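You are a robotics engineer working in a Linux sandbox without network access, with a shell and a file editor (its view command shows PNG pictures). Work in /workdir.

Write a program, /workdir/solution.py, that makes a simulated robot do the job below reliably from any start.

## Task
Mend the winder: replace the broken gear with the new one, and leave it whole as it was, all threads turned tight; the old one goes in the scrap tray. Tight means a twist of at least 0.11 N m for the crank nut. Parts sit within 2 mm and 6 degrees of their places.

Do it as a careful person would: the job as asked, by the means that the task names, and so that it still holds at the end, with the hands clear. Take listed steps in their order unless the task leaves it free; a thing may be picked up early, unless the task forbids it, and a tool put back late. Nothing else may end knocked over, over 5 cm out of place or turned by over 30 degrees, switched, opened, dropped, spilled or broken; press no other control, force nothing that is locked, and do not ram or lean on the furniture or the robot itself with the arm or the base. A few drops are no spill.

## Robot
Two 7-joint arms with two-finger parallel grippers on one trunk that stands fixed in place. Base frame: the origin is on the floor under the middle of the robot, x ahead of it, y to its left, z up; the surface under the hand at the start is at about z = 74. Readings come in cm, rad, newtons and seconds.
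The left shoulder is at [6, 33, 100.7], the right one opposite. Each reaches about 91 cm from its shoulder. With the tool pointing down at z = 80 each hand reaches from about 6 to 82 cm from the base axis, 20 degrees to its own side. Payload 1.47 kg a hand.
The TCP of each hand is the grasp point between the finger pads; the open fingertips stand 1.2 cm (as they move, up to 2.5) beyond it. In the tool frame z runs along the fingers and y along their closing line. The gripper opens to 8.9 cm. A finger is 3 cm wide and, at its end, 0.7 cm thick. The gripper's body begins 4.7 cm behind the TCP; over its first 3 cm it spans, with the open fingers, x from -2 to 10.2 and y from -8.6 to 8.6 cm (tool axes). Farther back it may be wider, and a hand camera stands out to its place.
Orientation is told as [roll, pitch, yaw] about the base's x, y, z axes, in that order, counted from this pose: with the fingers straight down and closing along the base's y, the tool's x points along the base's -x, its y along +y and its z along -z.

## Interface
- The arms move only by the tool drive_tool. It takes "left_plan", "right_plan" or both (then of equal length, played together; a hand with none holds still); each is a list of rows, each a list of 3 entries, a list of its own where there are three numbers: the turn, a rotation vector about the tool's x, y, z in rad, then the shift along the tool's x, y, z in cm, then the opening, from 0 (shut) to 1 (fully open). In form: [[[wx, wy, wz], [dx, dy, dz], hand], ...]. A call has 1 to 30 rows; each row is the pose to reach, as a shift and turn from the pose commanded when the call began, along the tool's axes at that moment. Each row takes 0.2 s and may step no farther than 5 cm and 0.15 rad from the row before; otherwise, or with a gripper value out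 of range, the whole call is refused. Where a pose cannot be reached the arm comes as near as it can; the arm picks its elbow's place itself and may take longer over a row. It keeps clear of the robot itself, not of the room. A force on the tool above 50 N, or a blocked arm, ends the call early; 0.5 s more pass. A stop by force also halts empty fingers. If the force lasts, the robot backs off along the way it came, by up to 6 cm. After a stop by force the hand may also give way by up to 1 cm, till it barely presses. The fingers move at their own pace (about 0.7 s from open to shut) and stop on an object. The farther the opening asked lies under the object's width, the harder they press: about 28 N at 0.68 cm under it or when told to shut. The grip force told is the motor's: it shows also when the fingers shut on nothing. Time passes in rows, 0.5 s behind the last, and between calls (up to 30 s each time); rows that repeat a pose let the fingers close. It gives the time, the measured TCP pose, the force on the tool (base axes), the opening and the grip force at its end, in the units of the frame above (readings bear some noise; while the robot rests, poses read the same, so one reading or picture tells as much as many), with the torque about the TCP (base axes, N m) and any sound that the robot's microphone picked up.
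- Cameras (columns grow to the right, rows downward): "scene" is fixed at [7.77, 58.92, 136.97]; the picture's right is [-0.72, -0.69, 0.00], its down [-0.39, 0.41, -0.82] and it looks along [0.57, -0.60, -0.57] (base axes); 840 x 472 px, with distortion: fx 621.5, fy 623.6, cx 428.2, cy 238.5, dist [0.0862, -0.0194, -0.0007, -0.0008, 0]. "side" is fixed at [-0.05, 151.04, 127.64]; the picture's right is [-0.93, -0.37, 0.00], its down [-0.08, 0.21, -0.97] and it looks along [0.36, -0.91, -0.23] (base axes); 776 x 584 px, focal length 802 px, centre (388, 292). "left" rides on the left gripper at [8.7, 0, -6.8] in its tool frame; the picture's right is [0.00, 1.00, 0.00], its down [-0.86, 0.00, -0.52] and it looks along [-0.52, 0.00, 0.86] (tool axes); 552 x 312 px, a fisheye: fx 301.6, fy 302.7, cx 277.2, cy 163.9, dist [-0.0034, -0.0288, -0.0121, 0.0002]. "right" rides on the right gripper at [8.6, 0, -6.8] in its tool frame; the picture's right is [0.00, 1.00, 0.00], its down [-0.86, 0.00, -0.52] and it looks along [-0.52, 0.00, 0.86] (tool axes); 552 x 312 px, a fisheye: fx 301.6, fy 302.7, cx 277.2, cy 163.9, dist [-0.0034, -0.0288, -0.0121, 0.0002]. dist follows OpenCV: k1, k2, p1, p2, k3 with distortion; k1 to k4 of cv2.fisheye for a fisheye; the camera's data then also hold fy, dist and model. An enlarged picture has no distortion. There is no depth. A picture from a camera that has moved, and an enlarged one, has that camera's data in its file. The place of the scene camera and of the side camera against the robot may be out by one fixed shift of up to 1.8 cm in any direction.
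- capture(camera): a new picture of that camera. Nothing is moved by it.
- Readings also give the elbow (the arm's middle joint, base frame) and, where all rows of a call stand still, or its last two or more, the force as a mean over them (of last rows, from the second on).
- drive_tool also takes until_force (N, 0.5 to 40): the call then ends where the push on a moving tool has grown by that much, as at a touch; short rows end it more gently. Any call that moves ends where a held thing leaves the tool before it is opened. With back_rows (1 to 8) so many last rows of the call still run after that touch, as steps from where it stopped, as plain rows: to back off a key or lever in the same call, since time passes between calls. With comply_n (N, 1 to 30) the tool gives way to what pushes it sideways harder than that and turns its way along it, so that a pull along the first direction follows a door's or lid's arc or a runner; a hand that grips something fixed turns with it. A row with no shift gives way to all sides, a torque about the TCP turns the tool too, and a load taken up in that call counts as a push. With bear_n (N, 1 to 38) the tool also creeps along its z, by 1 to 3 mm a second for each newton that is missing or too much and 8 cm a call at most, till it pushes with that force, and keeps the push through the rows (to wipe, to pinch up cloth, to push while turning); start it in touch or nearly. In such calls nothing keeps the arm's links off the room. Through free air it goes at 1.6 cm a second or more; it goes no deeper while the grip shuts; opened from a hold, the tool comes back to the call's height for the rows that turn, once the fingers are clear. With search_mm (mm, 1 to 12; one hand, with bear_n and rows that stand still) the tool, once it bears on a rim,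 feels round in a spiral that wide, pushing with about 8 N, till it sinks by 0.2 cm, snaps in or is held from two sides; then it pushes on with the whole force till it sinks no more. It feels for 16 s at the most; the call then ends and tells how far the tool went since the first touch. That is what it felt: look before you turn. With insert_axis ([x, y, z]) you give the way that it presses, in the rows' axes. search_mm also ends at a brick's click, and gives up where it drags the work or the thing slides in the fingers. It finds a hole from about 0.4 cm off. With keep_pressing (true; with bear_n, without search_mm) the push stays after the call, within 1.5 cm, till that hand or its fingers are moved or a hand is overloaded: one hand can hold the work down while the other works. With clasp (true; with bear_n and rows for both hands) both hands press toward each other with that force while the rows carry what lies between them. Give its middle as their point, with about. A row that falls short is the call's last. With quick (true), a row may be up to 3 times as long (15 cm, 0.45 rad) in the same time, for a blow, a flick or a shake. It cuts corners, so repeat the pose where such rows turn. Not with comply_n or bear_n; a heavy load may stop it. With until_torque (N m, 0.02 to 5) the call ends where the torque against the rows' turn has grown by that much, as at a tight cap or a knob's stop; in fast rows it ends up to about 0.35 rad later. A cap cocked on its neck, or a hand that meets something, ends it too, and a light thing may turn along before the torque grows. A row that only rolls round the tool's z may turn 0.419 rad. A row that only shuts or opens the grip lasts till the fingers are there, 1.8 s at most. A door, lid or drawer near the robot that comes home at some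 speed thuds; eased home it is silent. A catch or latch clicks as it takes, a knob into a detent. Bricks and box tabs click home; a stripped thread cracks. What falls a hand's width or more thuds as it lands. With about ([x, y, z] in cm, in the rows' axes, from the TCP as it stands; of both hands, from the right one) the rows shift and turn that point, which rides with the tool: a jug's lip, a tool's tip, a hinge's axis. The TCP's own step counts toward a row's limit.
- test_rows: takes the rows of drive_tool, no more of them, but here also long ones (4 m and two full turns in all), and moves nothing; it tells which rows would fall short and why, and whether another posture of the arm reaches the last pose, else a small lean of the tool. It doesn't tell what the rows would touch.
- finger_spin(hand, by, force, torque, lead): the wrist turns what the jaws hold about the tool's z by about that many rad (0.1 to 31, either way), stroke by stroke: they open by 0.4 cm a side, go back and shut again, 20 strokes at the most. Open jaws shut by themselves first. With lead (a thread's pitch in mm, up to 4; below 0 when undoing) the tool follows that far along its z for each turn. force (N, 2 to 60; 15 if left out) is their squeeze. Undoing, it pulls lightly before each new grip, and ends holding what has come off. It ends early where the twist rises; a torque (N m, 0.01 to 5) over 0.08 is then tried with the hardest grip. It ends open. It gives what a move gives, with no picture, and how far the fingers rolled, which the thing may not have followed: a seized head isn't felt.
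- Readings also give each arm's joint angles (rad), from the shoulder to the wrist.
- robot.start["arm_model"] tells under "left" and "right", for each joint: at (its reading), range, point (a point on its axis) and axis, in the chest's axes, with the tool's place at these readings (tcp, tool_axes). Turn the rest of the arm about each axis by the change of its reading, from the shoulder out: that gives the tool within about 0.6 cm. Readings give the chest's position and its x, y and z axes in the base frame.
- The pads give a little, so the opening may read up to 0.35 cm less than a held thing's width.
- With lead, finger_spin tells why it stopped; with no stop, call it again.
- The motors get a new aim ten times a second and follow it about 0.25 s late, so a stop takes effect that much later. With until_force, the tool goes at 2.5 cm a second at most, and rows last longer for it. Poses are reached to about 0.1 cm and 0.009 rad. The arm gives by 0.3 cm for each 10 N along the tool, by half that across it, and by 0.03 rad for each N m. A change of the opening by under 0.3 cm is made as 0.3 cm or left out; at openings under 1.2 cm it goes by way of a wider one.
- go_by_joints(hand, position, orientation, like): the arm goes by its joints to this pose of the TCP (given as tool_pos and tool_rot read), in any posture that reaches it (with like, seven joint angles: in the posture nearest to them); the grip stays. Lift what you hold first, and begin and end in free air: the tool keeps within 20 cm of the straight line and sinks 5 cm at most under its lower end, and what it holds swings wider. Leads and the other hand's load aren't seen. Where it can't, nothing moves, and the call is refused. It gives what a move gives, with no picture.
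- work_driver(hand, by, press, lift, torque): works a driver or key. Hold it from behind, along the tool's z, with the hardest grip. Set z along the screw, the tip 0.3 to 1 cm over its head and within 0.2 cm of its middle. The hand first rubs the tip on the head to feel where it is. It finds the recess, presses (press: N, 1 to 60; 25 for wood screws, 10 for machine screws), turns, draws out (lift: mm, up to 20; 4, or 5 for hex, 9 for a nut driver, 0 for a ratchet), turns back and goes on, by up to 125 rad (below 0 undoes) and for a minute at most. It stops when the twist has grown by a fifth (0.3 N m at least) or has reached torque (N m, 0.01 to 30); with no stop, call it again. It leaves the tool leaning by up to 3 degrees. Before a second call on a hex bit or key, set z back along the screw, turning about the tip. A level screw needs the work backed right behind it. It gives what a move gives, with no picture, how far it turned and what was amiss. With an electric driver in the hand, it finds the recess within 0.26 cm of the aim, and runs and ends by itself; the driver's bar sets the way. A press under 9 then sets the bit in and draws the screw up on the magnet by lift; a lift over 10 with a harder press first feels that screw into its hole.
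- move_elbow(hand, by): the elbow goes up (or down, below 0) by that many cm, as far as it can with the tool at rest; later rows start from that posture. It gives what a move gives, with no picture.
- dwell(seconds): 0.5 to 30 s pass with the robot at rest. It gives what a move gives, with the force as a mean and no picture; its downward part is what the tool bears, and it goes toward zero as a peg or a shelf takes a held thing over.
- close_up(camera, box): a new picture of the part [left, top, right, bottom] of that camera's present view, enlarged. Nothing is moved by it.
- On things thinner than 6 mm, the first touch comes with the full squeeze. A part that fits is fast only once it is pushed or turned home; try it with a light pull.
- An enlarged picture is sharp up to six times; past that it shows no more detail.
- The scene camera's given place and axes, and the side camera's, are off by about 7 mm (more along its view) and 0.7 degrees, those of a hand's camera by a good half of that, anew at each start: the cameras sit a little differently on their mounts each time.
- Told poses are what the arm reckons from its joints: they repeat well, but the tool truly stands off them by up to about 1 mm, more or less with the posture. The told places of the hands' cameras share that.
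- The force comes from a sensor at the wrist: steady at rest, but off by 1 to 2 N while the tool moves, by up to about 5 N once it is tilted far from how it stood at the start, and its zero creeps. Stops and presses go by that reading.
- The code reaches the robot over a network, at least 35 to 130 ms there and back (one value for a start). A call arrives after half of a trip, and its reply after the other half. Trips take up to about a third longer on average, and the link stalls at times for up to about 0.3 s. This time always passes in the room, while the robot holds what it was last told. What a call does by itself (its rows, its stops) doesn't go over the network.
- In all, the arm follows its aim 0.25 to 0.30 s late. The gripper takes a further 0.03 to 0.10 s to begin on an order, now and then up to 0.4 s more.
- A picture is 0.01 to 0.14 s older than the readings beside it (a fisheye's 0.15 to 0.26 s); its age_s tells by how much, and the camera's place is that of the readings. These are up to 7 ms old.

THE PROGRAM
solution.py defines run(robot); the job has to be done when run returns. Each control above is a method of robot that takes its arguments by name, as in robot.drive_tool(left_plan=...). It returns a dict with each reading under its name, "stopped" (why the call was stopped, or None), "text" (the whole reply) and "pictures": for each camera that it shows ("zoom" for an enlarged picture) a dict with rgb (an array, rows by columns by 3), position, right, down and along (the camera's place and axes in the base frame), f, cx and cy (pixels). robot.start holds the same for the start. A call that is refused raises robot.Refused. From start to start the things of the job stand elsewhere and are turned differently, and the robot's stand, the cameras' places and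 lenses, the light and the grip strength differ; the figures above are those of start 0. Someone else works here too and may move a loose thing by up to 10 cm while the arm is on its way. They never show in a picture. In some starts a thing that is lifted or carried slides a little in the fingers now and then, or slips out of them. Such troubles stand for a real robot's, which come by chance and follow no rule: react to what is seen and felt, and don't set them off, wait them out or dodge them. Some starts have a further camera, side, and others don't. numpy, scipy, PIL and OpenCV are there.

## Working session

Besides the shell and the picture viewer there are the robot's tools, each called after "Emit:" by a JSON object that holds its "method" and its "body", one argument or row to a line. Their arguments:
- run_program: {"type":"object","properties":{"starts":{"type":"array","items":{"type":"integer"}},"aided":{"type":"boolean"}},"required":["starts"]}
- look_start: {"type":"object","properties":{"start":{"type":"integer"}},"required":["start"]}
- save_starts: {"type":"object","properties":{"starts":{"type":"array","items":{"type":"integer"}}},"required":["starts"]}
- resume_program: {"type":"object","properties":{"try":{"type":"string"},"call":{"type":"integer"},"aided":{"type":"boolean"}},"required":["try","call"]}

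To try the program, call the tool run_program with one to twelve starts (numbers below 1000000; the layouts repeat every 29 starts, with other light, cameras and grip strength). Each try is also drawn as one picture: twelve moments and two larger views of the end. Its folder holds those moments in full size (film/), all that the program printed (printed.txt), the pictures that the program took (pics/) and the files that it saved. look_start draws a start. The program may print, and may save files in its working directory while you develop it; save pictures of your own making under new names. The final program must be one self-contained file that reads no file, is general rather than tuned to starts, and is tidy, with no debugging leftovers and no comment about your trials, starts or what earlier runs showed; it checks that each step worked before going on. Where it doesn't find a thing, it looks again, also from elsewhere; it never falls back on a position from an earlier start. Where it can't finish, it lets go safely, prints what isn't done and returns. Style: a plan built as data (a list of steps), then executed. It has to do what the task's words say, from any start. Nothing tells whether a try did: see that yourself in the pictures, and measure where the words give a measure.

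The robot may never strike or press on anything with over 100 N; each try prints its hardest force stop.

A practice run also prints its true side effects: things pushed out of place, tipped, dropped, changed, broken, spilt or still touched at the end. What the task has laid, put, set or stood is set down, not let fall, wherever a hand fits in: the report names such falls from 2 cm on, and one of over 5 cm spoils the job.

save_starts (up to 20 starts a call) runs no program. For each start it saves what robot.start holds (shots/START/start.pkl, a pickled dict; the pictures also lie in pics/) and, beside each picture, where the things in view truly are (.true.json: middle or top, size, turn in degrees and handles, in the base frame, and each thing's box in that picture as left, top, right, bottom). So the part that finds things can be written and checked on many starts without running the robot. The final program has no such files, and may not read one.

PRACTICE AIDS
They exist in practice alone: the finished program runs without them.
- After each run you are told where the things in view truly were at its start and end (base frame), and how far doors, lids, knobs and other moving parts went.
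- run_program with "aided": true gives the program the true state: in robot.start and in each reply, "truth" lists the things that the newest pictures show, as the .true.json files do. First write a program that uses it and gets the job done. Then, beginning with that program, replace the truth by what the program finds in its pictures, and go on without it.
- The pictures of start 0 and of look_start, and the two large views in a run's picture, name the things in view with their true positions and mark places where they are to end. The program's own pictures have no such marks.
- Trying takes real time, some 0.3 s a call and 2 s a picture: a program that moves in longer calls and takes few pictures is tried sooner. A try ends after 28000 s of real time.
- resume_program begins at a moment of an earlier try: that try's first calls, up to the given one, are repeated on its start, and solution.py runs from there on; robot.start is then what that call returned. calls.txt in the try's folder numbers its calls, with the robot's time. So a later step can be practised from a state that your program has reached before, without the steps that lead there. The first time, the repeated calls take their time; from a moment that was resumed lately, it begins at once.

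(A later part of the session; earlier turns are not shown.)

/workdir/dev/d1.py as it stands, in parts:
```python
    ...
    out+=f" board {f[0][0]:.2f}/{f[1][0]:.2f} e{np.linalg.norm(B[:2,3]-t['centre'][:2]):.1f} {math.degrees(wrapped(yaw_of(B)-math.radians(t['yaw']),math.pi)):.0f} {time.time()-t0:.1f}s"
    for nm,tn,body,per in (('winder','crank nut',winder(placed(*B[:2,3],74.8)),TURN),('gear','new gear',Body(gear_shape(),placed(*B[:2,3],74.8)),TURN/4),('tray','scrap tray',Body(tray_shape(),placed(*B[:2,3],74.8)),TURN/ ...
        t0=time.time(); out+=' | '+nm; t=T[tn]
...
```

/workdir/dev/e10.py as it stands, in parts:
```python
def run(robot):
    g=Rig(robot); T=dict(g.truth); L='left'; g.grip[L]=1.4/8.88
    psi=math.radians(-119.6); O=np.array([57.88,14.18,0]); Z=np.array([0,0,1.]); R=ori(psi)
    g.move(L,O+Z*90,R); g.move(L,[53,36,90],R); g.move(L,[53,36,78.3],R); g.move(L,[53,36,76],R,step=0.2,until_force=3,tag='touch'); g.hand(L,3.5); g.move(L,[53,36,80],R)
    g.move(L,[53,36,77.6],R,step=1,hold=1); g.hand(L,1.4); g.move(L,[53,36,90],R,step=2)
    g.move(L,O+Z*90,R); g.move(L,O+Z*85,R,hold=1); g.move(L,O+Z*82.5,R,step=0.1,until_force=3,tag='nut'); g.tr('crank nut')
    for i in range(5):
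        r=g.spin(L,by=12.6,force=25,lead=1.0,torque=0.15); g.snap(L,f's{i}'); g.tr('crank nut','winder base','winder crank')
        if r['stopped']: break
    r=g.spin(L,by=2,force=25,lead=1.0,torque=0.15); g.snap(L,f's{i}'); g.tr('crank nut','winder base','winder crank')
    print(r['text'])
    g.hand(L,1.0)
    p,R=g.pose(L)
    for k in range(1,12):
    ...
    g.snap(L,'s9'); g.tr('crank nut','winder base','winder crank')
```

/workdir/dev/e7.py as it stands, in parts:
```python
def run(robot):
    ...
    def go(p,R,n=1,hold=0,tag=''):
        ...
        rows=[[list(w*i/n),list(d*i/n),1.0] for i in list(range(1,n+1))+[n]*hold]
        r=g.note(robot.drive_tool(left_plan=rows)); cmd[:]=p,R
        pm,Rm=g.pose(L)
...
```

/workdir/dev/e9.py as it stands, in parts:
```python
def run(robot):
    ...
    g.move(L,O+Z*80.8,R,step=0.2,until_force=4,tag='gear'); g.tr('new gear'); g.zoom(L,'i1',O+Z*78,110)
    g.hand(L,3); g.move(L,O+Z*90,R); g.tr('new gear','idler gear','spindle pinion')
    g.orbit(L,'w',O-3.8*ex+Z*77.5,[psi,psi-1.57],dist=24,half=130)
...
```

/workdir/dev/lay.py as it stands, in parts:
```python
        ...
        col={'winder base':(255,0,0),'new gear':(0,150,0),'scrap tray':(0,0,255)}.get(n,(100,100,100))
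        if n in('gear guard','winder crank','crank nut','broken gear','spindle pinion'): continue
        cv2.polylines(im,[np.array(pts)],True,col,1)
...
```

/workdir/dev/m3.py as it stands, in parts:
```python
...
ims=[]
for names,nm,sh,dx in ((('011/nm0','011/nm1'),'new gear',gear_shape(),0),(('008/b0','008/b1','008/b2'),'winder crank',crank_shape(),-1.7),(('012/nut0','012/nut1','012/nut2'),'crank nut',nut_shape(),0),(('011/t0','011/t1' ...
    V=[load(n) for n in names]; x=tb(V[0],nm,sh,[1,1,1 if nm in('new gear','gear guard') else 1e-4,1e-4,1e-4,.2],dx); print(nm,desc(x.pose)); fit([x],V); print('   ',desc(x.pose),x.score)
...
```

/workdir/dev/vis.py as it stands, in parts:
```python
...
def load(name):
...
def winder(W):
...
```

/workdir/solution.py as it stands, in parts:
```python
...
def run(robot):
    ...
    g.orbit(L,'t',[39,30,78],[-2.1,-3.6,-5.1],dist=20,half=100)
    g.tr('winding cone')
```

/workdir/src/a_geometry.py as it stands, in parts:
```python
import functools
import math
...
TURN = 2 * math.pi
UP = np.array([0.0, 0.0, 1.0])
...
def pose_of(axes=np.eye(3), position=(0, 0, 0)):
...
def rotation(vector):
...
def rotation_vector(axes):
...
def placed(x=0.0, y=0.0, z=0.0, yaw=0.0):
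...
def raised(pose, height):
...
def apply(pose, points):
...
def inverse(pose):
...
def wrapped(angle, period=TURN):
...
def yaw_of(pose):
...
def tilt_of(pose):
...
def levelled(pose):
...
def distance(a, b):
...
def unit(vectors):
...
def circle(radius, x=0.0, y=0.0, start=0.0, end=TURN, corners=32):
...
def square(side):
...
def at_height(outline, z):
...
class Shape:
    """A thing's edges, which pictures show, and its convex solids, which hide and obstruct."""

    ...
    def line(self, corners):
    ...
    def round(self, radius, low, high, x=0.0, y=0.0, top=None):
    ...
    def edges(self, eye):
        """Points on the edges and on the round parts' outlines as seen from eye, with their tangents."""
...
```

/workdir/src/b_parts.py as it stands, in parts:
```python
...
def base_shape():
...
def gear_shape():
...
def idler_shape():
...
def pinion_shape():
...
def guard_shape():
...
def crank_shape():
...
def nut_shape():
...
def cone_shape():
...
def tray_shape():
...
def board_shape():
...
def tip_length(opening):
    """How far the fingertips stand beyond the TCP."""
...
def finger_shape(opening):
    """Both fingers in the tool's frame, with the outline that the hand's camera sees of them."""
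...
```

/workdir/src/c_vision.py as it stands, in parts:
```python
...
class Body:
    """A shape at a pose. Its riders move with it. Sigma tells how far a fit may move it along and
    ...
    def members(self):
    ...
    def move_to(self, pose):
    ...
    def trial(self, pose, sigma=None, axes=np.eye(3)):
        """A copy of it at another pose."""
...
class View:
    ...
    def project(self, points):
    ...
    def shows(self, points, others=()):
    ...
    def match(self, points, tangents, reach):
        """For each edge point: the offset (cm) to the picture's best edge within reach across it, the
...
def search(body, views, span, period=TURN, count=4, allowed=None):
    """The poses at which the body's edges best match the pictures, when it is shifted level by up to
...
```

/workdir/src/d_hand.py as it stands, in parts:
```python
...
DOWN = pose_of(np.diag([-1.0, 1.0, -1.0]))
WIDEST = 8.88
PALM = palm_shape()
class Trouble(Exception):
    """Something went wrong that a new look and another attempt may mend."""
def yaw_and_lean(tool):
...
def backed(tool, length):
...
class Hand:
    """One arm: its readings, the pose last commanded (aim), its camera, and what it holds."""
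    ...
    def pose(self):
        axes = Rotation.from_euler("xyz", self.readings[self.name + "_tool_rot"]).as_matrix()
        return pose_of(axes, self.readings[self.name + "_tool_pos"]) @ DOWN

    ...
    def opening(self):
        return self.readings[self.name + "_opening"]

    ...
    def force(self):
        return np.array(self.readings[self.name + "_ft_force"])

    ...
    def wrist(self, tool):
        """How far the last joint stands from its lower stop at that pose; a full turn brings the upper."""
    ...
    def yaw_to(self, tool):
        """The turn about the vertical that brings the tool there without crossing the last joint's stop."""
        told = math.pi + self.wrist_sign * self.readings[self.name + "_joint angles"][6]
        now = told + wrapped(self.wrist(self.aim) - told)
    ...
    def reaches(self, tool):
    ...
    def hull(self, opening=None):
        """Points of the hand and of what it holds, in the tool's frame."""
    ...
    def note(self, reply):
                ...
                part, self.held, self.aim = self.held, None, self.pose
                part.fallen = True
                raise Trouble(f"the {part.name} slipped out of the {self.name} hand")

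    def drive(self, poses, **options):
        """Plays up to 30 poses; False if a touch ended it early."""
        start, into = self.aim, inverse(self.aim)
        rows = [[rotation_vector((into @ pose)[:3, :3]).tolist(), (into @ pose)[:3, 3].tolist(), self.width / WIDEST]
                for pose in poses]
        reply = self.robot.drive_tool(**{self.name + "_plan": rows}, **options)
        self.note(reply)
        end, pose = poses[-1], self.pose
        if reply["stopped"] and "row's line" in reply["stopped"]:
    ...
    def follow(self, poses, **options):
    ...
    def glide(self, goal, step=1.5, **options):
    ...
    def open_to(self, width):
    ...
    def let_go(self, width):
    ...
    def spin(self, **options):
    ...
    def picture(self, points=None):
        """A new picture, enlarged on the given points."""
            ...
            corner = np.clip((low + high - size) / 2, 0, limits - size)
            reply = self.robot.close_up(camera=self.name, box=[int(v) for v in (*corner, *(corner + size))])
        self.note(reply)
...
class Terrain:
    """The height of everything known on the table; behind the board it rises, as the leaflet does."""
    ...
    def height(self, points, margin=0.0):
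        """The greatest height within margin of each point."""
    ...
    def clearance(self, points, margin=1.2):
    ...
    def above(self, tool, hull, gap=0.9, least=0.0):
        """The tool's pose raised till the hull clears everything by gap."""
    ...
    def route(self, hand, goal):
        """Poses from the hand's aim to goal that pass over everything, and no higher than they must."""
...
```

View /tmp/a.png

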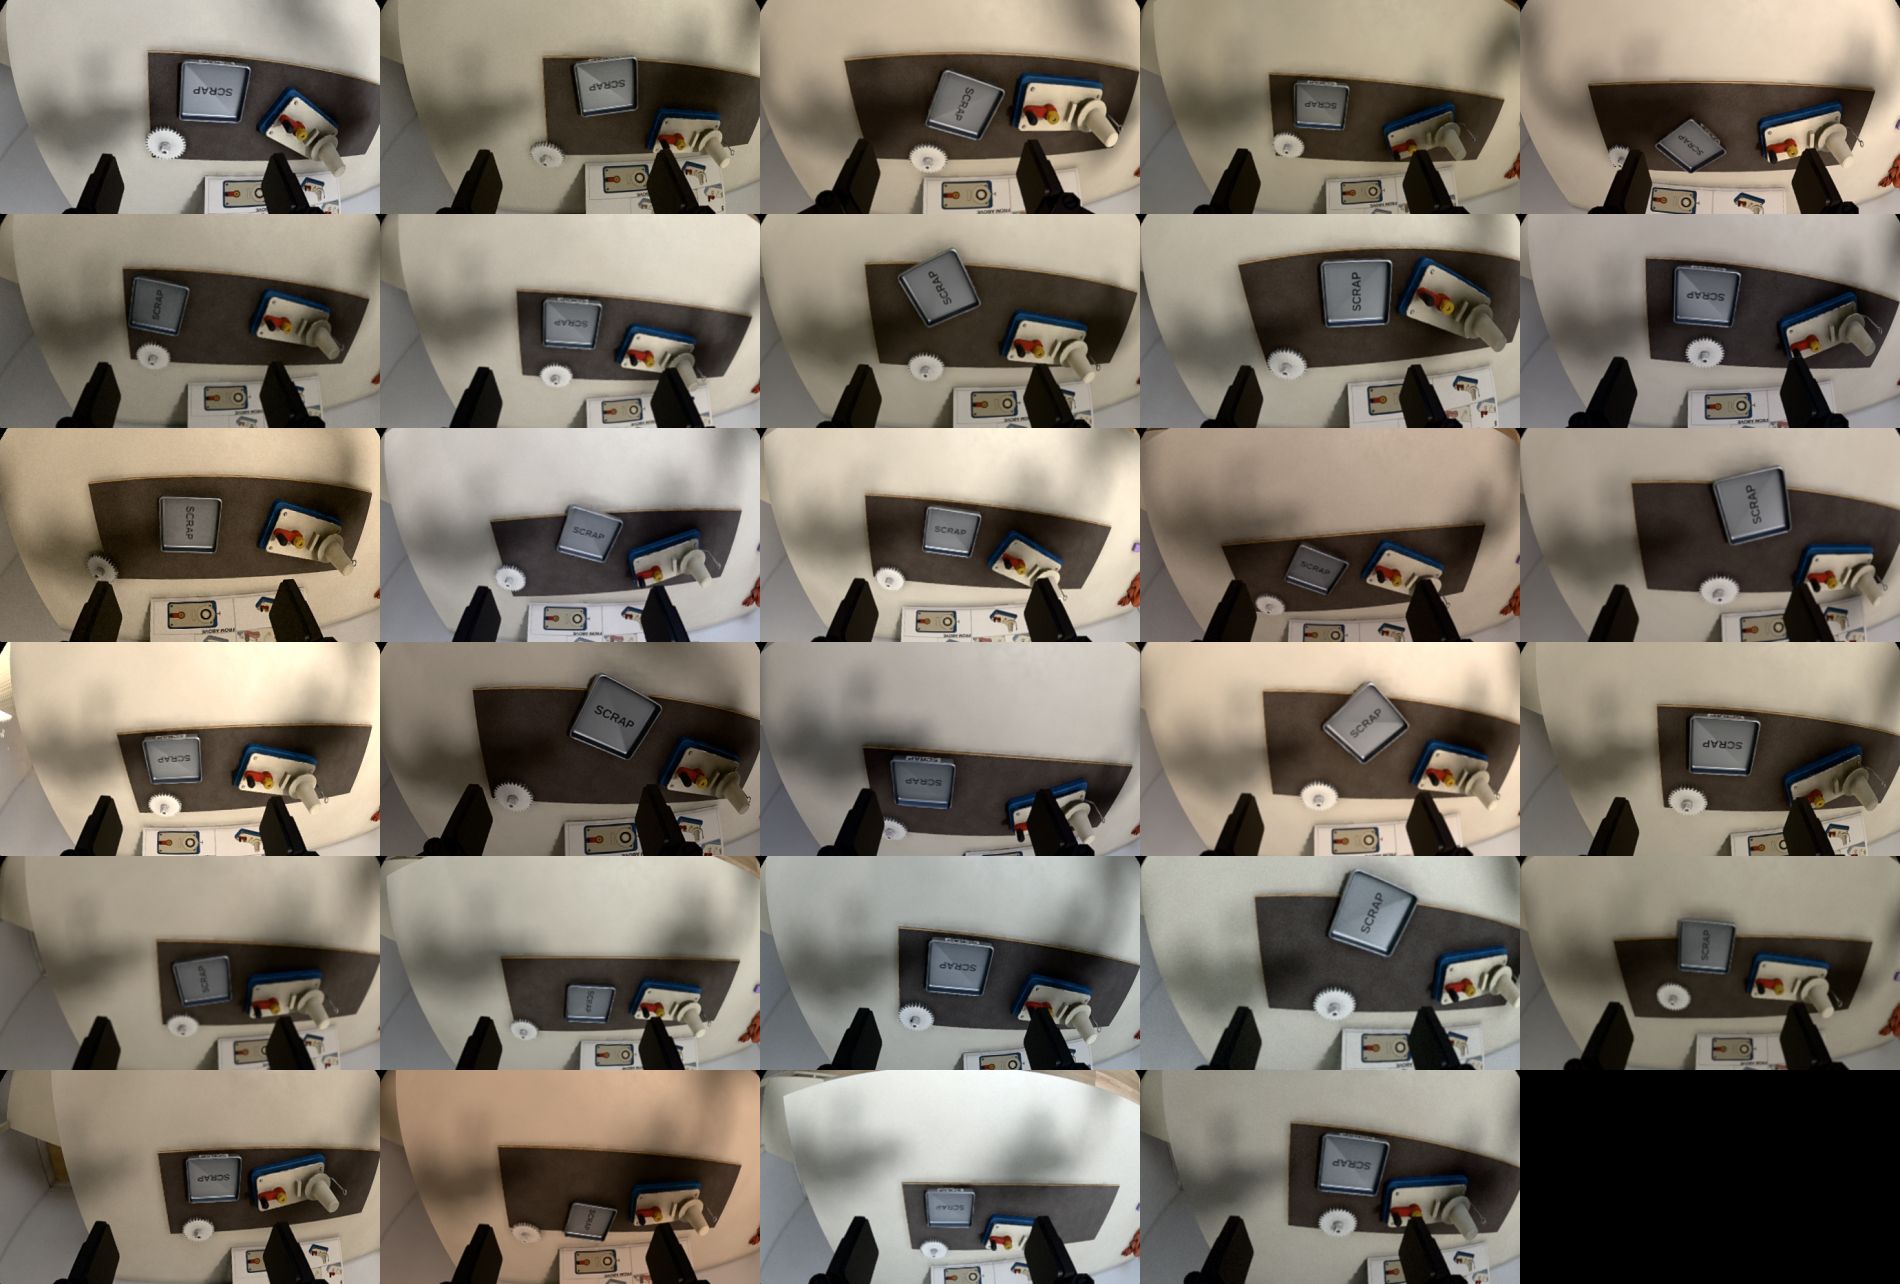

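```bash
cd /workdir; sed -i 's/^import functools/import collections\nimport functools/' src/a_geometry.py
cat > src/e_bench.py <<'E'


# ------------------------------------------------------------------ the things on the table

TABLE = 74.0
RESTING = (0.5, 0.5, 0.01, 0.001, 0.001, 0.2)
LOOSE = (0.5, 0.5, 0.3, 0.1, 0.1, 0.2)
IN_HAND = (0.1, 0.03, 0.1, 0.01, 0.05, 0.01)

# Where the fingertips go on a part, in how many equal ways, and the openings on, before and under it.
Grip = collections.namedtuple("Grip", "x height yaw ways width spread squeeze")


class Part(Body):
    """A thing of the job. It looks the same after a turn by period (0 if round). On the winder its
    foot lies at seat, and it is free of its guides once the foot is above entry."""

    def __init__(self, name, shape, period, teeth=0, seat=(0, 0, 0), entry=0.0, grip=None):
        super().__init__(shape)
        self.name, self.period, self.teeth, self.entry, self.grip = name, period, teeth, entry, grip
        self.seat = placed(*seat)
        self.found = self.sure = False

    def attempt(self, pose, sigma, axes=None):
        """A copy to be fitted from pose; a round part keeps its turn about its own axis."""
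        return self.trial(pose, sigma if self.period else (*sigma[:5], 1e-4), pose[:3, :3] if axes is None else axes)

    def grasps(self):
        """The tool's poses in the part's frame, each with its pitch about the closing line."""
        grip = self.grip
        for pitch in (0, 0.2, -0.2, 0.35, -0.35, 0.5, -0.5):
            for way in range(grip.ways):
                tips = placed(grip.x, 0, grip.height + 1.1 * math.tan(abs(pitch)), grip.yaw + way * TURN / grip.ways)
                yield backed(tips @ DOWN @ pose_of(rotation([0, pitch, 0])), tip_length(grip.width)), abs(pitch)


class Bench:
    """What is known of the board and the things on it. The parts on the winder ride on its base."""

    def __init__(self):
        gear = dict(period=TURN / 4, teeth=32, seat=(0, 0, 1.85), entry=6.5, grip=Grip(0, 2.15, 0, 4, 1.41, 3.2, 0.6))
        self.parts = {part.name: part for part in [
            Part("winder", base_shape(), TURN),
            Part("scrap tray", tray_shape(), TURN / 2),
            Part("idler", idler_shape(), TURN / 16, seat=(IDLER_X, 0, 1.85)),
            Part("pinion", pinion_shape(), TURN / 4, teeth=12, seat=(PINION_X, 0, 1.85)),
            Part("broken gear", gear_shape(), **gear),
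            Part("new gear", gear_shape(), **gear),
            Part("guard", guard_shape(), TURN, seat=(0, 0, 3.05), entry=6.5,
                 grip=Grip(-4.79, 0.65, TURN / 4, 2, 1.01, 2.8, 0.0)),
            Part("crank", crank_shape(), TURN, seat=(0, 0, 3.78), entry=6.5, grip=Grip(3.1, 0.25, 0, 2, 1.76, 3.6, 1.0)),
            Part("nut", nut_shape(), 0, seat=(0, 0, 5.35), entry=6.5, grip=Grip(0, 0.28, 0, 12, 2.04, 3.4, 1.4)),
            Part("cone", cone_shape(), 0, seat=(PINION_X, 0, 3.78), entry=5.2, grip=Grip(0, 5.45, 0, 12, 3.59, 6.0, 2.6))]}
        self.board = Body(board_shape(), placed(60, 0, TABLE, -TURN / 4), (2, 2, 0.02, 0.001, 0.001, 0.2))
        self.base, self.tray = self.parts["winder"], self.parts["scrap tray"]
        for part in self.parts.values():
            if part.seat[2, 3] and part.name != "new gear":
                part.move_to(part.seat)
                self.mount(part)
                part.found = part.sure = True

    def mount(self, part):
        self.unmount(part)
        self.base.riders.append(part)

    def unmount(self, part):
        self.base.riders = [rider for rider in self.base.riders if rider is not part]

    def others(self, *parts):
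        """The found things but these, each standing for itself alone."""
        left_out = [member for part in parts if part for member in part.members()]
        return [Body(part.shape, part.pose) for part in self.parts.values() if part.found and part not in left_out]

    def terrain(self, *without):
        return Terrain(self.board, self.others(*without))

    def on_board(self, points, margin=0.0):
        x, y, _ = np.abs(apply(inverse(self.board.pose), points)).T
        return (x < 33 - margin) & (y < 12 - margin)

    def before_leaflet(self, grid):
        return (grid - self.board.pose[:2, 3]) @ self.board.pose[:2, 1] < 17

    def in_tray(self, part):
        x, y, z = apply(inverse(self.tray.pose), part.pose[:3, 3])
        return self.tray.found and part is not self.tray and max(abs(x), abs(y)) < 5.5

    def resting(self, part, pose):
        """That pose laid flat on the tray, the board or the table, whichever lies under its middle."""
        flat = part.trial(levelled(pose))
        middle = flat.middle()
        level = self.board.pose[2, 3] + 0.8 * self.on_board(middle)
        if part is not self.tray and self.in_tray(flat):
            level = self.tray.pose[2, 3] + 0.4
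        return placed(*pose[:2, 3], level, yaw_of(pose))

    def seats(self, part):
        """The poses in which the part sits on the winder, its first one first."""
        seat = self.base.pose @ part.seat
        wheel = {"new gear": "idler", "crank": "new gear", "cone": "pinion"}.get(part.name)
        if wheel:
            turn = yaw_of(inverse(self.base.pose) @ self.parts[wheel].pose)
            turn, period = (-turn / 2, TURN / 32) if wheel == "idler" else (turn, TURN / 4)
            seat = seat @ placed(yaw=wrapped(turn - yaw_of(part.seat), period))
        ways = {"new gear": 4, "cone": 4, "nut": 12}.get(part.name, 1)
        return [seat @ placed(yaw=way * TURN / ways) for way in range(ways)]

    def off_seat(self, part):
        """How far the part lies from its seat: sideways, upwards, and by its tilt."""
        relative = inverse(self.base.pose @ part.seat) @ part.pose
        return math.hypot(*relative[:2, 3]), relative[2, 3], tilt_of(relative)

    def is_seated(self, part):
        sideways, upwards, tilt = self.off_seat(part)
        return sideways < 0.2 and abs(upwards) < 0.17 and tilt < 0.1

    def spots(self, part):
        """Free places to lay the part down, the handiest first."""
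        terrain, table = self.terrain(part), self.board.pose[2, 3]
        outline = Body(part.shape).corners()
        middle = placed(*-(outline.min(axis=0) + outline.max(axis=0))[:2] / 2)
        yaws = [yaw_of(part.pose)] + [yaw_of(self.board.pose) + k * TURN / 4 for k in range(4) if part.period == TURN]
        tall = [other for other in self.parts.values() if other.found and other is not part
                and other not in self.base.members() and "cone" in (part.name, other.name)]
        options = []
        for place in apply(self.board.pose, [(x, y, 0) for x in range(-32, 33, 2) for y in range(-26, 11, 2)]):
            if all(np.linalg.norm((other.middle() - place)[:2]) > 15 for other in tall):
                options += [(np.linalg.norm((place - self.base.middle())[:2]) + 9 * (not self.on_board(place))
                             + 2 * abs(wrapped(yaw - yaws[0])), placed(*place, yaw) @ middle) for yaw in yaws]
        for _, pose in sorted(options, key=lambda option: option[0]):
            points = apply(pose, part.shape.cloud)
            lift = 0.8 * self.on_board(points, 0.5).all()
            if terrain.height(points, 1.2).max() < table + lift + 0.1 and terrain.height(points, 2.8).max() < table + 0.9:
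                yield raised(pose, lift)
E
cat > src/f_job.py <<'E'


# ------------------------------------------------------------------ looking

NEAR, FAR = 17.5, 30.0


class Lookout:
    """Moves the hands about over the bench, and finds things with their cameras."""

    def __init__(self, robot):
        self.hands = [Hand(robot, "left"), Hand(robot, "right")]
        self.bench = Bench()
        self.active, self.calibrated = None, []

    def withdraw(self, hand):
        side = math.copysign(5, hand.shoulder[1])
        poses = [placed(*(hand.shoulder + (32, side, 0)), yaw) @ DOWN for yaw in np.arange(0, TURN, TURN / 12)]
        goal = min(filter(hand.reaches, poses), key=lambda pose: abs(hand.yaw_to(pose)))
        if distance(hand.aim, goal) > 2:
            hand.follow(self.bench.terrain(hand.held).route(hand, goal))

    def travel(self, hand, goal):
        """Takes the hand to goal over everything, once the other hand is out of the way."""
        if self.active is not hand:
            self.withdraw(self.hands[hand is self.hands[0]])
            self.active = hand
        hand.follow(self.bench.terrain(hand.held).route(hand, goal) + [goal])

    def viewpoint(self, point, span, earlier=(), hands=None):
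        """The handiest hand and pose to see a point from that far, and from another side than earlier."""
        terrain, options = self.bench.terrain(), []
        for hand in hands or self.hands:
            outwards = unit(np.cross(point - hand.shoulder, UP))
            for lean in (0, 0.3, 0.55):
                for yaw in yaw_and_lean(hand.aim)[0] + np.arange(0, TURN, TURN / 24):
                    tool = pose_of(rotation(outwards * lean)) @ placed(yaw=yaw) @ DOWN
                    camera = tool @ hand.camera
                    tool[:3, 3] = point - camera[:3, 2] * span - camera[:3, 3]
                    alike = sum(max(0, 0.6 - np.linalg.norm(unit(point - view.eye) - camera[:3, 2])) for view in earlier)
                    options.append((5 * lean + 0.4 * abs(hand.yaw_to(tool)) + 20 * alike
                                    + 2 * (hand is not (self.active or self.hands[0])), hand, tool))
        for _, hand, tool in sorted(options, key=lambda option: option[0]):
            clear = terrain.above(tool, hand.hull(), gap=2.0)
            if distance(clear, tool) < 4 and hand.reaches(clear):
                return hand, clear
        raise Trouble("no hand can look there")

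    def look_at(self, body, earlier=(), hands=None):
        corners = body.corners()
        span = min(NEAR + 0.35 * np.ptp(corners, axis=0).max(), FAR) - 1
        hand, tool = self.viewpoint(body.middle(), span, earlier, hands)
        self.travel(hand, tool)
        return hand.picture(corners)

    def calibrate(self, hand, part):
        """Finds how the camera sits on the hand, from its fingers and from three sides of a part."""
        hand.open_to(5.0)
        views = []
        for _ in range(3):
            views.append(self.look_at(part, views, [hand]))
        views.append(hand.picture(apply(hand.pose, [(x, y, z) for x in (-2, 2) for y in (-4, 4) for z in (-1, 3)])))
        best = self.best_fit(part, views[:1], True)
        best.sigma = LOOSE if part.grip else (0.5, 0.5, 0.3, 0.001, 0.001, 0.2)
        fit([best], views, self.bench.others(part), (0.7, 0.5, 0.35, 0.25, 0.18, 0.12, 0.07, 0.05), hand.mount)
        if best.score < 0.45:
            hand.mount[:] = np.eye(4)
            return False
        part.move_to(best.pose)
        self.calibrated.append(hand)
        return True

    def best_fit(self, part, views, thorough):
        """A copy of the part that fits the pictures best, at or (if thorough) near its present pose."""
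        others = self.bench.others(part)

        def fitted(poses, sigma):
            copies = [part.attempt(pose, sigma) for pose in poses]
            for copy in copies:
                fit([copy], views, others)
            return max(copies, key=lambda copy: copy.score)

        on_winder = self.bench.base.found and part.grip and np.all(np.abs(self.bench.off_seat(part)) < 0.6)
        starts = [part.pose] + [pose for _, pose in (search(part, views, 2.5, part.period, 3) if thorough else [])]
        best = fitted(starts, LOOSE)
        if part.teeth and thorough:
            best = fitted([best.pose @ placed(yaw=k * TURN / part.teeth) for k in range(part.teeth // 4)], LOOSE)
        if not on_winder:
            flat = fitted([self.bench.resting(part, best.pose)], RESTING)
            best = flat if flat.score > best.score - 0.05 else best
        return best

    def inspect(self, part):
        """Looks closely at where the part should be; True if it is there."""
        views = [self.look_at(part)]
        best = self.best_fit(part, views, not part.found)
        if self.active not in self.calibrated:
            if best.score < 0.35:
                return False
            part.move_to(best.pose)
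            return self.calibrate(self.active, part)
        if best.score < 0.55 or tilt_of(best.pose) > 0.02:
            views.append(self.look_at(part, views, [self.active]))
            best = self.best_fit(part, views, True)
        if best.score > 0.45:
            part.move_to(best.pose)
        return best.score > 0.45

    def sightings(self, part, views, centre, span):
        """Likely poses of the part within span of centre."""
        guess = part.trial(self.bench.resting(part, placed(*(part.pose[:3, 3] + centre - part.middle()), yaw_of(part.pose))))
        taken = [other.pose for other in self.bench.others(part) if len(other.shape.lines) == len(part.shape.lines)]
        for merit, pose in search(guess, views, span, part.period, 3, self.bench.before_leaflet):
            if merit > 0.25 and all(distance(pose, other) > 3 for other in taken):
                yield self.bench.resting(part, pose)

    def locate(self, part):
        """Finds the part: where it was, or else anywhere on and about the board."""
        bench = self.bench
        if part.found and self.inspect(part):
            part.sure = True
            return
        part.found, last = False, part.pose.copy()
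        tiles = apply(bench.board.pose, [(x, y, 1) for x in range(-36, 37, 18) for y in (8, -8, -22)])
        for tile in sorted(tiles, key=lambda tile: np.linalg.norm(tile - last[:3, 3])):
            try:
                hand, tool = self.viewpoint(tile, FAR)
            except Trouble:
                continue
            self.travel(hand, tool)
            view = hand.picture(tile + at_height(square(22), 0))
            for pose in self.sightings(part, [view], tile, 10):
                part.move_to(pose)
                if self.best_fit(part, [view], False).score > 0.35 and self.inspect(part):
                    part.found = part.sure = True
                    return
        part.move_to(last)
        raise Trouble(f"the {part.name} is nowhere to be seen")

    def survey(self):
        """Finds the board, the winder, the tray and the new gear."""
        bench, board = self.bench, self.bench.board
        views = [hand.first_view for hand in self.hands]
        for centre in [(58, 15, TABLE), (58, -15, TABLE), None]:
            pose = search(board, views, 28, TURN / 2, 1)[0][1]
            found = board.trial(pose @ placed(yaw=TURN / 2 * (pose[0, 1] < 0)), board.sigma)
            fit([found], views, reaches=(1.5, 1.0, 0.6))
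            if found.score > 0.15:
                break
            if centre is None:
                raise Trouble("the board is nowhere to be seen")
            hand, tool = self.viewpoint(np.array(centre), FAR + 8)
            self.travel(hand, tool)
            views.append(hand.picture())
        board.move_to(found.pose)
        for part in (bench.base, bench.tray):
            part.move_to(raised(board.pose, 0.8))
            part.move_to(next(self.sightings(part, views, board.middle(), 33), part.pose))
            part.found = True
        self.locate(bench.base)
        board.move_to(placed(*board.pose[:2, 3], bench.base.pose[2, 3] - 0.8, yaw_of(board.pose)))
        self.locate(bench.tray)
        bench.parts["new gear"].move_to(bench.tray.pose @ placed())
        self.locate(bench.parts["new gear"])


# ------------------------------------------------------------------ mending

ATTEMPTS = 6
TIGHT = 0.17


class Mender(Lookout):
    """Takes parts off the winder and puts them on."""

    def admits(self, hand, tool, part, terrain, fingers=True):
        """Whether the hand can stand at that pose with its fingers spread about the part."""
        return (hand.reaches(tool) and hand.reaches(raised(tool, 4))
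                and terrain.clearance(apply(tool, PALM.cloud), 0.8) > 0.5
                and (not fingers or terrain.clearance(apply(tool, finger_shape(part.grip.spread).cloud), 0) > -0.1))

    def choose_grasp(self, part, goals):
        """The hand and grasp to take the part with, and the goal (if any) that it then reaches."""
        terrain, options = self.bench.terrain(part), []
        loose = part not in self.bench.base.riders
        for hand in self.hands:
            for grasp, pitch in part.grasps():
                tool = part.pose @ grasp
                if self.admits(hand, tool, part, terrain, loose):
                    cost = 10 * pitch + 0.2 * abs(hand.yaw_to(tool)) + 1.5 * (hand is not self.active)
                    options.append((cost + 20, hand, grasp, None))
                    for rank, goal in enumerate(goals if pitch < 0.3 else []):
                        if self.admits(hand, goal @ grasp, part, terrain, False):
                            turn = abs(hand.wrist(goal @ grasp) - hand.wrist(tool))
                            options.append((cost + 0.5 * turn + 0.5 * min(rank, 1), hand, grasp, goal))
        if not options:
            raise Trouble(f"no hand can get at the {part.name}")
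        return min(options, key=lambda option: option[0])[1:]

    def approach(self, hand, part, grasp):
        """Brings the spread fingers down about the part, after a last look from just above it."""
        bench = self.bench
        hand.open_to(part.grip.spread)
        terrain = bench.terrain()
        self.travel(hand, terrain.above(backed(part.pose @ grasp, 4.5), hand.hull(), gap=0.3))
        target = bench.base if part in bench.base.riders else part
        best = self.best_fit(target, [hand.picture(target.corners())], False)
        if best.score < 0.45 or hand not in self.calibrated:
            target.sure = False
            raise Trouble(f"the {target.name} is not where it was")
        target.move_to(best.pose)
        tool = part.pose @ grasp
        hand.glide(backed(tool, 3.5))
        if not hand.glide(tool, 0.35, until_force=5):
            raise Trouble(f"the fingers met something above the {part.name}")

    def close_on(self, hand, part):
        hand.open_to(part.grip.squeeze)
        if abs(hand.opening - part.grip.width) > 0.35:
            raise Trouble(f"the fingers did not close on the {part.name}")
        self.take_hold(hand, part)

    def take_hold(self, hand, part):
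        grasp = inverse(hand.pose) @ part.pose
        grasp[1, 3] -= apply(grasp, (part.grip.x, 0, part.grip.height))[1]
        hand.held, hand.grasp, hand.held_width = part, grasp, hand.opening

    def lift(self, hand, part):
        """Draws the held part straight up, clear of its guides."""
        bench = self.bench
        over = math.hypot(*(part.pose - bench.base.pose @ part.seat)[:2, 3]) < 1
        rise = bench.base.pose[2, 3] + part.entry + 0.8 - part.pose[2, 3] if over else 1.0
        bench.unmount(part)
        if not hand.glide(raised(hand.aim, max(rise, 0.3)), 0.4, until_force=20):
            raise Trouble(f"the {part.name} is stuck")

    def see_held(self, hand, *landmarks):
        """Finds how the part lies in the fingers, and in the same picture where the landmarks are."""
        part = hand.held
        view = hand.picture(np.vstack([body.corners() for body in (part, *landmarks)]))
        others = self.bench.others(part)
        best, tips = None, hand.pose @ placed(z=tip_length(hand.opening) - 0.5)
        for pitch, slide in [(0, 0), (0, 0.4), (0.15, 0), (-0.15, 0), (0.3, 0.2), (-0.3, 0.2), (0.5, 0.2), (-0.5, 0.2)]:
            pose = tips @ pose_of(rotation([0, pitch, 0]), (0, 0, slide)) @ inverse(tips) @ part.pose
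            copy = part.attempt(pose, IN_HAND, hand.pose[:3, :3])
            fit([copy], [view], others)
            best = copy if best is None or copy.score > best.score + 0.03 else best
            if best.score > 0.55:
                break
        if best.score > 0.35:
            part.move_to(best.pose)
            hand.grasp = inverse(hand.pose) @ part.pose
        for landmark in landmarks:
            copy = self.best_fit(landmark, [view], False)
            if copy.score < 0.4:
                landmark.sure = False
                raise Trouble(f"the {landmark.name} is not where it was")
            landmark.move_to(copy.pose)

    def release(self, hand, part):
        """Opens the fingers and draws them back from the part."""
        part.sure = False
        hand.let_go(part.grip.spread)
        hand.glide(backed(hand.aim, 1.0), 0.5)
        hand.glide(raised(hand.aim, 3.5))

    def lay(self, hand, goal, *landmarks):
        """Sets the held part down at goal, which may ride on a landmark."""
        part = hand.held
        terrain = self.bench.terrain(part)
        self.travel(hand, terrain.above(raised(goal, 1.5) @ inverse(hand.grasp), hand.hull()))
        before = [landmark.pose for landmark in landmarks]
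        self.see_held(hand, *landmarks)
        for landmark, pose in zip(landmarks, before):
            goal = landmark.pose @ inverse(pose) @ goal
        hand.glide(raised(goal, part.pose[2, 3] - goal[2, 3]) @ inverse(hand.grasp))
        if hand.glide(raised(goal, 0.7) @ inverse(hand.grasp), 0.4, until_force=4):
            if hand.glide(raised(goal, -0.5) @ inverse(hand.grasp), 0.12, until_force=2.5):
                raise Trouble(f"nothing bears the {part.name} there")
        if part.pose[2, 3] > goal[2, 3] + 0.7:
            raise Trouble(f"something is in the way of the {part.name}")
        self.release(hand, part)

    def park(self, hand):
        """Lays the held part on a free spot from which a hand that reaches the winder can take it."""
        part, bench = hand.held, self.bench
        terrain = bench.terrain(part)
        upright = [grasp for grasp, pitch in part.grasps() if not pitch]
        fitters = [other for other in self.hands
                   if any(other.reaches(raised(seat, 6) @ grasp) for seat in bench.seats(part) for grasp in upright)]
        for spot in bench.spots(part):
            for turn in np.arange(0, TURN, TURN / 4) if part.period != TURN else [0]:
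                goal = spot @ placed(yaw=turn)
                if (self.admits(hand, goal @ inverse(hand.grasp), part, terrain)
                        and any(self.admits(other, goal @ grasp, part, terrain) for other in fitters or [hand] for grasp in upright)):
                    return self.lay(hand, goal)
        raise Trouble(f"there is no room for the {part.name}")

    def line_up(self, hand):
        """Holds the part just above its guides; gives its seat."""
        part, bench = hand.held, self.bench
        clear = part.entry - part.seat[2, 3] + 0.8
        seats = [seat for seat in bench.seats(part) if hand.reaches(seat @ inverse(hand.grasp))]
        if not seats:
            raise Trouble(f"the {part.name} lies badly in the fingers")
        seat = min(seats, key=lambda seat: abs(hand.yaw_to(seat @ inverse(hand.grasp))))
        self.travel(hand, raised(seat, clear) @ inverse(hand.grasp))
        for _ in range(3):
            self.see_held(hand, bench.base)
            seat = min(bench.seats(part), key=lambda other: abs(yaw_of(inverse(seat) @ other)))
            error = inverse(raised(seat, clear)) @ part.pose
            if np.linalg.norm(error[:3, 3]) < 0.25 and np.linalg.norm(rotation_vector(error[:3, :3])) < 0.03:
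                break
            hand.glide(raised(seat, clear) @ inverse(hand.grasp), 0.5)
            hand.drive([hand.aim])
        return seat

    def insert(self, hand):
        """Slides the held part down its guides onto its seat."""
        part = hand.held
        seat = self.line_up(hand)
        for _ in range(4):
            hand.glide(raised(seat, -0.4) @ inverse(hand.grasp), 0.15, until_force=3)
            if self.bench.off_seat(part)[1] < 0.15:
                return self.release(hand, part)
            hand.press([hand.aim], bear_n=6, search_mm=2)
            if self.bench.off_seat(part)[1] < 0.15:
                return self.release(hand, part)
        raise Trouble(f"the {part.name} does not go home")

    def review(self, part):
        """Makes sure of where the part is, and of whether it sits on the winder."""
        bench = self.bench
        if not bench.base.sure:
            self.locate(bench.base)
        if part.sure:
            return
        bench.unmount(part)
        if np.all(np.abs(bench.off_seat(part)) < 1.5):
            views = [self.look_at(bench.base)]
            views.append(self.look_at(bench.base, views, [self.active]))
            base, best = self.best_fit(bench.base, views, False), self.best_fit(part, views, False)
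            if min(base.score, best.score) > 0.45:
                bench.base.move_to(base.pose)
                part.move_to(best.pose)
                part.sure = True
        if not part.sure:
            self.locate(part)
        if bench.is_seated(part):
            bench.mount(part)

    def is_aside(self, part):
        terrain = self.bench.terrain(part)
        return terrain.height(apply(part.pose, part.shape.cloud), 0.4).max() < self.bench.board.pose[2, 3] + 0.9

    def pick(self, part, goals):
        hand, grasp, goal = self.choose_grasp(part, goals)
        self.approach(hand, part, grasp)
        self.close_on(hand, part)
        self.lift(hand, part)
        return hand, goal

    def take_off(self, part):
        if self.is_aside(part):
            return True
        self.park(self.pick(part, [])[0])

    def scrap(self, part):
        bench = self.bench
        if not bench.tray.sure:
            self.locate(bench.tray)
        if bench.in_tray(part) and tilt_of(part.pose) < 0.06:
            return True
        middle = bench.tray.pose[:3, 3] + 0.4 * UP
        hand, goal = self.pick(part, [placed(*middle, yaw_of(part.pose) + k * TURN / 8) for k in range(8)])
        self.park(hand) if goal is None else self.lay(hand, goal, bench.tray)

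    def put_on(self, part):
        if part in self.bench.base.riders:
            return True
        hand, goal = self.pick(part, self.bench.seats(part))
        self.park(hand) if goal is None else self.insert(hand)

    def recentre(self, hand, nut):
        """Sets the open fingers level about the nut's axis, at their present height."""
        axis = self.bench.base.pose @ nut.seat
        hand.glide(placed(*axis[:2, 3], hand.pose[2, 3], yaw_and_lean(hand.aim)[0]) @ DOWN)

    def unscrew(self, nut):
        sideways, upwards, _ = self.bench.off_seat(nut)
        if sideways > 0.3 or upwards > 1.3:
            return self.take_off(nut)
        hand, grasp, _ = self.choose_grasp(nut, [])
        self.approach(hand, nut, grasp)
        for _ in range(8):
            if "come off" in hand.spin(by=-2 * TURN, force=25, lead=-1.0):
                break
            self.recentre(hand, nut)
        else:
            raise Trouble("the nut does not come off")
        nut.move_to(levelled(hand.pose @ inverse(grasp)))
        hand.width = nut.grip.squeeze
        self.take_hold(hand, nut)
        self.lift(hand, nut)
        self.park(hand)

    def screw(self, nut):
        if nut in self.bench.base.riders and self.tight:
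            return True
        hand, goal = self.pick(nut, self.bench.seats(nut))
        if goal is None:
            return self.park(hand)
        seat = self.line_up(hand)
        hand.glide(seat @ inverse(hand.grasp), 0.12, until_force=2.5)
        hand.held, nut.sure = None, False
        for _ in range(6):
            self.tight = "torque asked for" in hand.spin(by=2 * TURN, force=25, lead=1.0, torque=TIGHT)
            if self.tight:
                break
            self.recentre(hand, nut)
        nut.move_to(seat)
        self.release(hand, nut)

    def study_wheels(self, _):
        """Finds how the two small wheels stand, which the new gear and the cone have to meet."""
        bench = self.bench
        views = [self.look_at(bench.base)]
        bench.base.move_to(self.best_fit(bench.base, views, False).pose)
        for wheel in (bench.parts["idler"], bench.parts["pinion"]):
            copies = [wheel.attempt(wheel.pose @ placed(yaw=turn), (0.03, 0.03, 0.01, 0.001, 0.001, 0.2))
                      for turn in np.arange(0, wheel.period, 0.13)]
            for copy in copies:
                fit([copy], views, bench.others(wheel), (0.15, 0.1, 0.07, 0.05))
            wheel.move_to(max(copies, key=lambda copy: copy.score).pose)
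        return True

    def recover(self):
        """Brings the hands back to being empty and clear."""
        for hand in self.hands:
            if hand.held:
                self.lift(hand, hand.held)
                self.park(hand)
            elif hand is self.active:
                hand.open_to(max(hand.opening, 3.2))
                hand.glide(self.bench.terrain().above(hand.aim, hand.hull()), 1.0)

    def carry_out(self, action, name):
        """Repeats a step's action till a look shows that it is done."""
        part = self.bench.parts[name]
        for _ in range(ATTEMPTS):
            try:
                self.recover() if any(hand.held for hand in self.hands) else None
                self.review(part)
                if action(self, part):
                    return
            except Trouble as trouble:
                print(f"{trouble}; looking again")
                part.sure = False
                self.recover()
        raise Trouble(f"no attempt with the {name} worked")


PLAN = [
    ("take the cone off", Mender.take_off, "cone"),
    ("unscrew the crank nut", Mender.unscrew, "nut"),
    ("take the crank off", Mender.take_off, "crank"),
    ("take the guard off", Mender.take_off, "guard"),
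    ("lay the broken gear in the scrap tray", Mender.scrap, "broken gear"),
    ("see how the small wheels stand", Mender.study_wheels, "winder"),
    ("put the new gear on", Mender.put_on, "new gear"),
    ("put the guard on", Mender.put_on, "guard"),
    ("put the crank on", Mender.put_on, "crank"),
    ("screw the crank nut tight", Mender.screw, "nut"),
    ("put the cone on", Mender.put_on, "cone"),
]


def run(robot):
    mender, done = Mender(robot), 0
    try:
        mender.survey()
        for _, action, name in PLAN:
            mender.carry_out(action, name)
            done += 1
    except (Trouble, robot.Refused) as trouble:
        print(f"Stopped: {trouble}. Not done: {', '.join(text for text, _, _ in PLAN[done:])}.")
    for hand in mender.hands:
        mender.withdraw(hand)
E
python - <<'E'
s=open('/workdir/src/d_hand.py').read()
s=s.replace("part.fallen = True","part.sure = False")
s=s.replace('''    def drive(self, poses, **options):
        """Plays up to 30 poses; False if a touch ended it early."""
        start, into = self.aim, inverse(self.aim)
        rows = [[rotation_vector((into @ pose)[:3, :3]).tolist(), (into @ pose)[:3, 3].tolist(), self.width / WIDEST]
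                for pose in poses]
        reply = self.robot.drive_tool(**{self.name + "_plan": rows}, **options)
        self.note(reply)
''','''    def play(self, poses, **options):
        steps = [inverse(self.aim) @ pose for pose in poses]
        rows = [[rotation_vector(step[:3, :3]).tolist(), step[:3, 3].tolist(), self.width / WIDEST] for step in steps]
        reply = self.robot.drive_tool(**{self.name + "_plan": rows}, **options)
        self.note(reply)
        return reply

    def press(self, poses, **options):
        """Plays poses while the arm finds its own way by feel."""
        self.play(poses, **options)
        self.aim = self.pose

    def drive(self, poses, **options):
        """Plays up to 30 poses; False if a touch ended it early."""
        start, reply = self.aim, self.play(poses, **options)
''')
open('/workdir/src/d_hand.py','w').write(s)
E
cat > dev/debug.py <<'E'


# ================= debugging wrapper (not part of the final program)
import time as _time, pickle as _pickle, traceback as _tb, os as _os, sys as _sys
np.set_printoptions(precision=2, suppress=True, linewidth=200)
_D = dict(log=None, n=0, calls=0, truth={}, t=0, depth=0, t0=_time.time(), mender=None)
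_NAMES = {"winder": "winder base", "nut": "crank nut", "cone": "winding cone", "crank": "winder crank", "guard": "gear guard", "pinion": "spindle pinion", "idler": "idler gear"}
def _log(*a):
    if _D["log"] is None: _D["log"] = open("log.txt", "w")
    print(f"[{_D['calls']:3d} {_D['t']:5.0f}]" + " " * _D["depth"], *a, file=_D["log"], flush=True)
def _desc(T): return f"[{T[0,3]:.2f} {T[1,3]:.2f} {T[2,3]:.2f}] y{math.degrees(yaw_of(T)):.1f} t{math.degrees(tilt_of(T)):.1f}"
def _versus(part, pose):
    t = _D["truth"].get(_NAMES.get(part.name, part.name))
    if not t: return ""
    c = Body(part.shape).corners(); mid = (c.min(0) + c.max(0)) / 2
    mid = {"winder": (-4.9, 0, 5.3), "new gear": (0, 0, 1.64), "broken gear": (0, 0, 1.64), "scrap tray": (0, 0, 1.0)}.get(part.name, mid)
    dy = math.degrees(wrapped(yaw_of(pose) - math.radians(t["yaw"]), part.period or TURN / 4))
    return f" | err {apply(pose, mid) - t['centre']} dyaw {dy:.1f} tilt {t['tilt']}"
class _Robot:
    def __init__(s, r): s.r, s.start, s.Refused = r, r.start, r.Refused; s.take(r.start)
    def take(s, r):
        _D["t"] = r.get("t", _D["t"])
        for t in r.get("truth") or []:
            if "centre" in t: _D["truth"][t["name"]] = t
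    def __getattr__(s, name):
        def call(**k):
            _D["calls"] += 1
            try: r = getattr(s.r, name)(**k)
            except s.Refused as e: _log("REFUSED", name, e); raise
            s.take(r)
            if name not in ("capture", "close_up"):
                h = k.get("hand") or ("left" if "left_plan" in k else "right"); plan = k.get(h + "_plan")
                opts = {a: b for a, b in k.items() if not a.endswith("_plan") and a != "hand"}
                extra = [l for l in r["text"].split("\n") if not l.startswith(("left", "right", "chest", "t:", "stopped"))]
                _log(f". {h[0]} {name[:5]} {len(plan) if plan else ''} {opts or ''} ->", r[h + "_tool_pos"], r[h + "_tool_rot"], "F", r[h + "_ft_force"], "T", r[h + "_torque"], "o", r[h + "_opening"], "J7", r[h + "_joint angles"][6], (r["stopped"] or "")[:70], " ".join(extra)[:300])
            return r
        return call
def _trace(cls, name):
    f = getattr(cls, name)
    def g(self, *a, **k):
        _D["mender"] = self
        _log(name, *[getattr(x, "name", "") for x in a]); _D["depth"] += 1
        try: return f(self, *a, **k)
        except Trouble as e:
            if not getattr(e, "logged", 0): _log("TROUBLE", e); e.logged = 1
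            raise
        finally:
            _D["depth"] -= 1
            if name in ("locate", "review", "see_held", "release"):
                p = a[0].held if name == "see_held" else a[-1]
                if p: _log(f"= {p.name} {_desc(p.pose)} seat {np.array(self.bench.off_seat(p))}{_versus(p, p.pose)}")
            if name == "calibrate": _log("= mount", a[0].mount[:3, 3], np.degrees(rotation_vector(a[0].mount[:3, :3])))
    g.__name__ = name; setattr(cls, name, g)
for _c, _ns in ((Lookout, "calibrate inspect locate survey withdraw"), (Mender, "approach close_on lift see_held release lay park line_up insert review recover carry_out")):
    for _n in _ns.split():
        if hasattr(_c, _n): _trace(_c, _n)
def _overlay(v, bodies, others):
    im = v.rgb[..., ::-1].copy()
    for b in bodies:
        P, t = b.edges(v.eye); sh = v.shows(P, others); P, t = P[sh], t[sh]
        if len(P) < 3: continue
        off, g, cl, sc = v.match(P, t, 0.05)
        for q, o, c, s in zip(v.project(P), off, cl, sc):
            cv2.circle(im, (int(q[0] * 8), int(q[1] * 8)), 6, (0, 255, 0) if c > .5 and abs(o) < max(.04, 1.2 / s) else (255, 0, 255), -1, cv2.LINE_AA, 3)
    return im
_best_fit = Lookout.best_fit
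def _bf(self, part, views, *a, **k):
    t0 = _time.process_time(); b = _best_fit(self, part, views, *a, **k); v = views[-1]
    _log(f"fit {part.name} v{[getattr(x, 'n', 0) for x in views]} {a} score {b.score:.2f} n{b.seen:.0f} {'flat' if b.sigma[2] < .05 else 'free'} {_desc(b.pose)}{_versus(part, b.pose)} {_time.process_time() - t0:.1f}s")
    cv2.imwrite(f"o{getattr(v, 'n', 0):03d}_{part.name.replace(' ', '')}.jpg", _overlay(v, [b], self.bench.others(part)))
    return b
Lookout.best_fit = _bf
_fit = fit
def fit(bodies, views, others=(), *a, **k):
    r = _fit(bodies, views, others, *a, **k); who = _sys._getframe(1).f_code.co_name
    if who not in ("fitted", "study_wheels"):
        b = bodies[0]; _log(f"fit in {who} v{[getattr(x, 'n', 0) for x in views]} score {b.score:.2f} n{b.seen:.0f} {_desc(b.pose)} fingers {r:.2f}")
        cv2.imwrite(f"o{getattr(views[-1], 'n', 0):03d}_{who}.jpg", _overlay(views[-1], [b], others))
    return r
_picture = Hand.picture
def _pic(self, *a, **k):
    v = _picture(self, *a, **k); _D["n"] += 1; v.n = _D["n"]
    p = list(self.readings["pictures"].values())[0]; m = _D["mender"]
    _pickle.dump(dict(pic={**p, "rgb": cv2.imencode(".png", np.asarray(p["rgb"]))[1]}, told=v.told, mount=self.mount.copy(), tool=self.pose, opening=self.opening, hand=self.name,
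                      truth=dict(_D["truth"]), parts={n: (q.pose, q.found, q in m.bench.base.riders) for n, q in m.bench.parts.items()}, board=m.bench.board.pose), open(f"v{v.n:03d}.pkl", "wb"))
    return v
Hand.picture = _pic
_run = run
def run(robot):
    try: _run(_Robot(robot))
    except Exception: _log(_tb.format_exc()); print(_tb.format_exc()[-900:])
    print(f"calls {_D['calls']} pictures {_D['n']} t {_D['t']:.0f} real {_time.time() - _D['t0']:.0f}")
E
cat > dev/build.sh <<'E'
#!/bin/bash
cd /workdir
cat src/[a-z]_*.py > /tmp/final.py
if [ "$1" = final ]; then cp /tmp/final.py solution.py; else cat /tmp/final.py dev/debug.py $1 > solution.py; fi
python -c "import ast;ast.parse(open('solution.py').read())"; wc -l /tmp/final.py
E
chmod +x dev/build.sh; dev/build.sh; python - <<'E'
import pickle
s=pickle.load(open('/workdir/shots/0/start.pkl','rb'))
print(s['arm_model']['left'].keys(), s['arm_model']['left']['point'][0], s['arm_model']['left']['tool_axes'],s['arm_model']['left']['axis'][6])
exec(open('/tmp/final.py').read())
class R: start=s
m=Mender(R)
for h in m.hands: print(h.shoulder,h.wrist_sign,h.wrist(h.aim),h.yaw_to(h.aim), h.camera.round(2))
E
```

```text
1420 /tmp/final.py
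dict_keys(['at', 'range', 'point', 'axis', 'slides', 'tcp', 'tool_axes']) [6.0, 33.0, 0.0] [[-1.0, -0.0005, -0.0016], [-0.0005, 1.0, -0.001], [0.0016, -0.001, -1.0]] [-0.0016, 0.001, 1.0]
[  6.01  32.99 100.67] 1.0 6.172836661011531 0.0 [[-0.   -0.86 -0.52  8.59]
 [ 1.   -0.    0.   -0.02]
 [-0.   -0.52  0.86 -6.77]
 [ 0.    0.    0.    1.  ]]
[  6.01 -33.01 100.67] -1.0 5.695689605770104 0.0 [[ 0.   -0.86 -0.52  8.58]
 [ 1.    0.    0.   -0.08]
 [ 0.   -0.52  0.86 -6.74]
 [ 0.    0.    0.    1.  ]]
```

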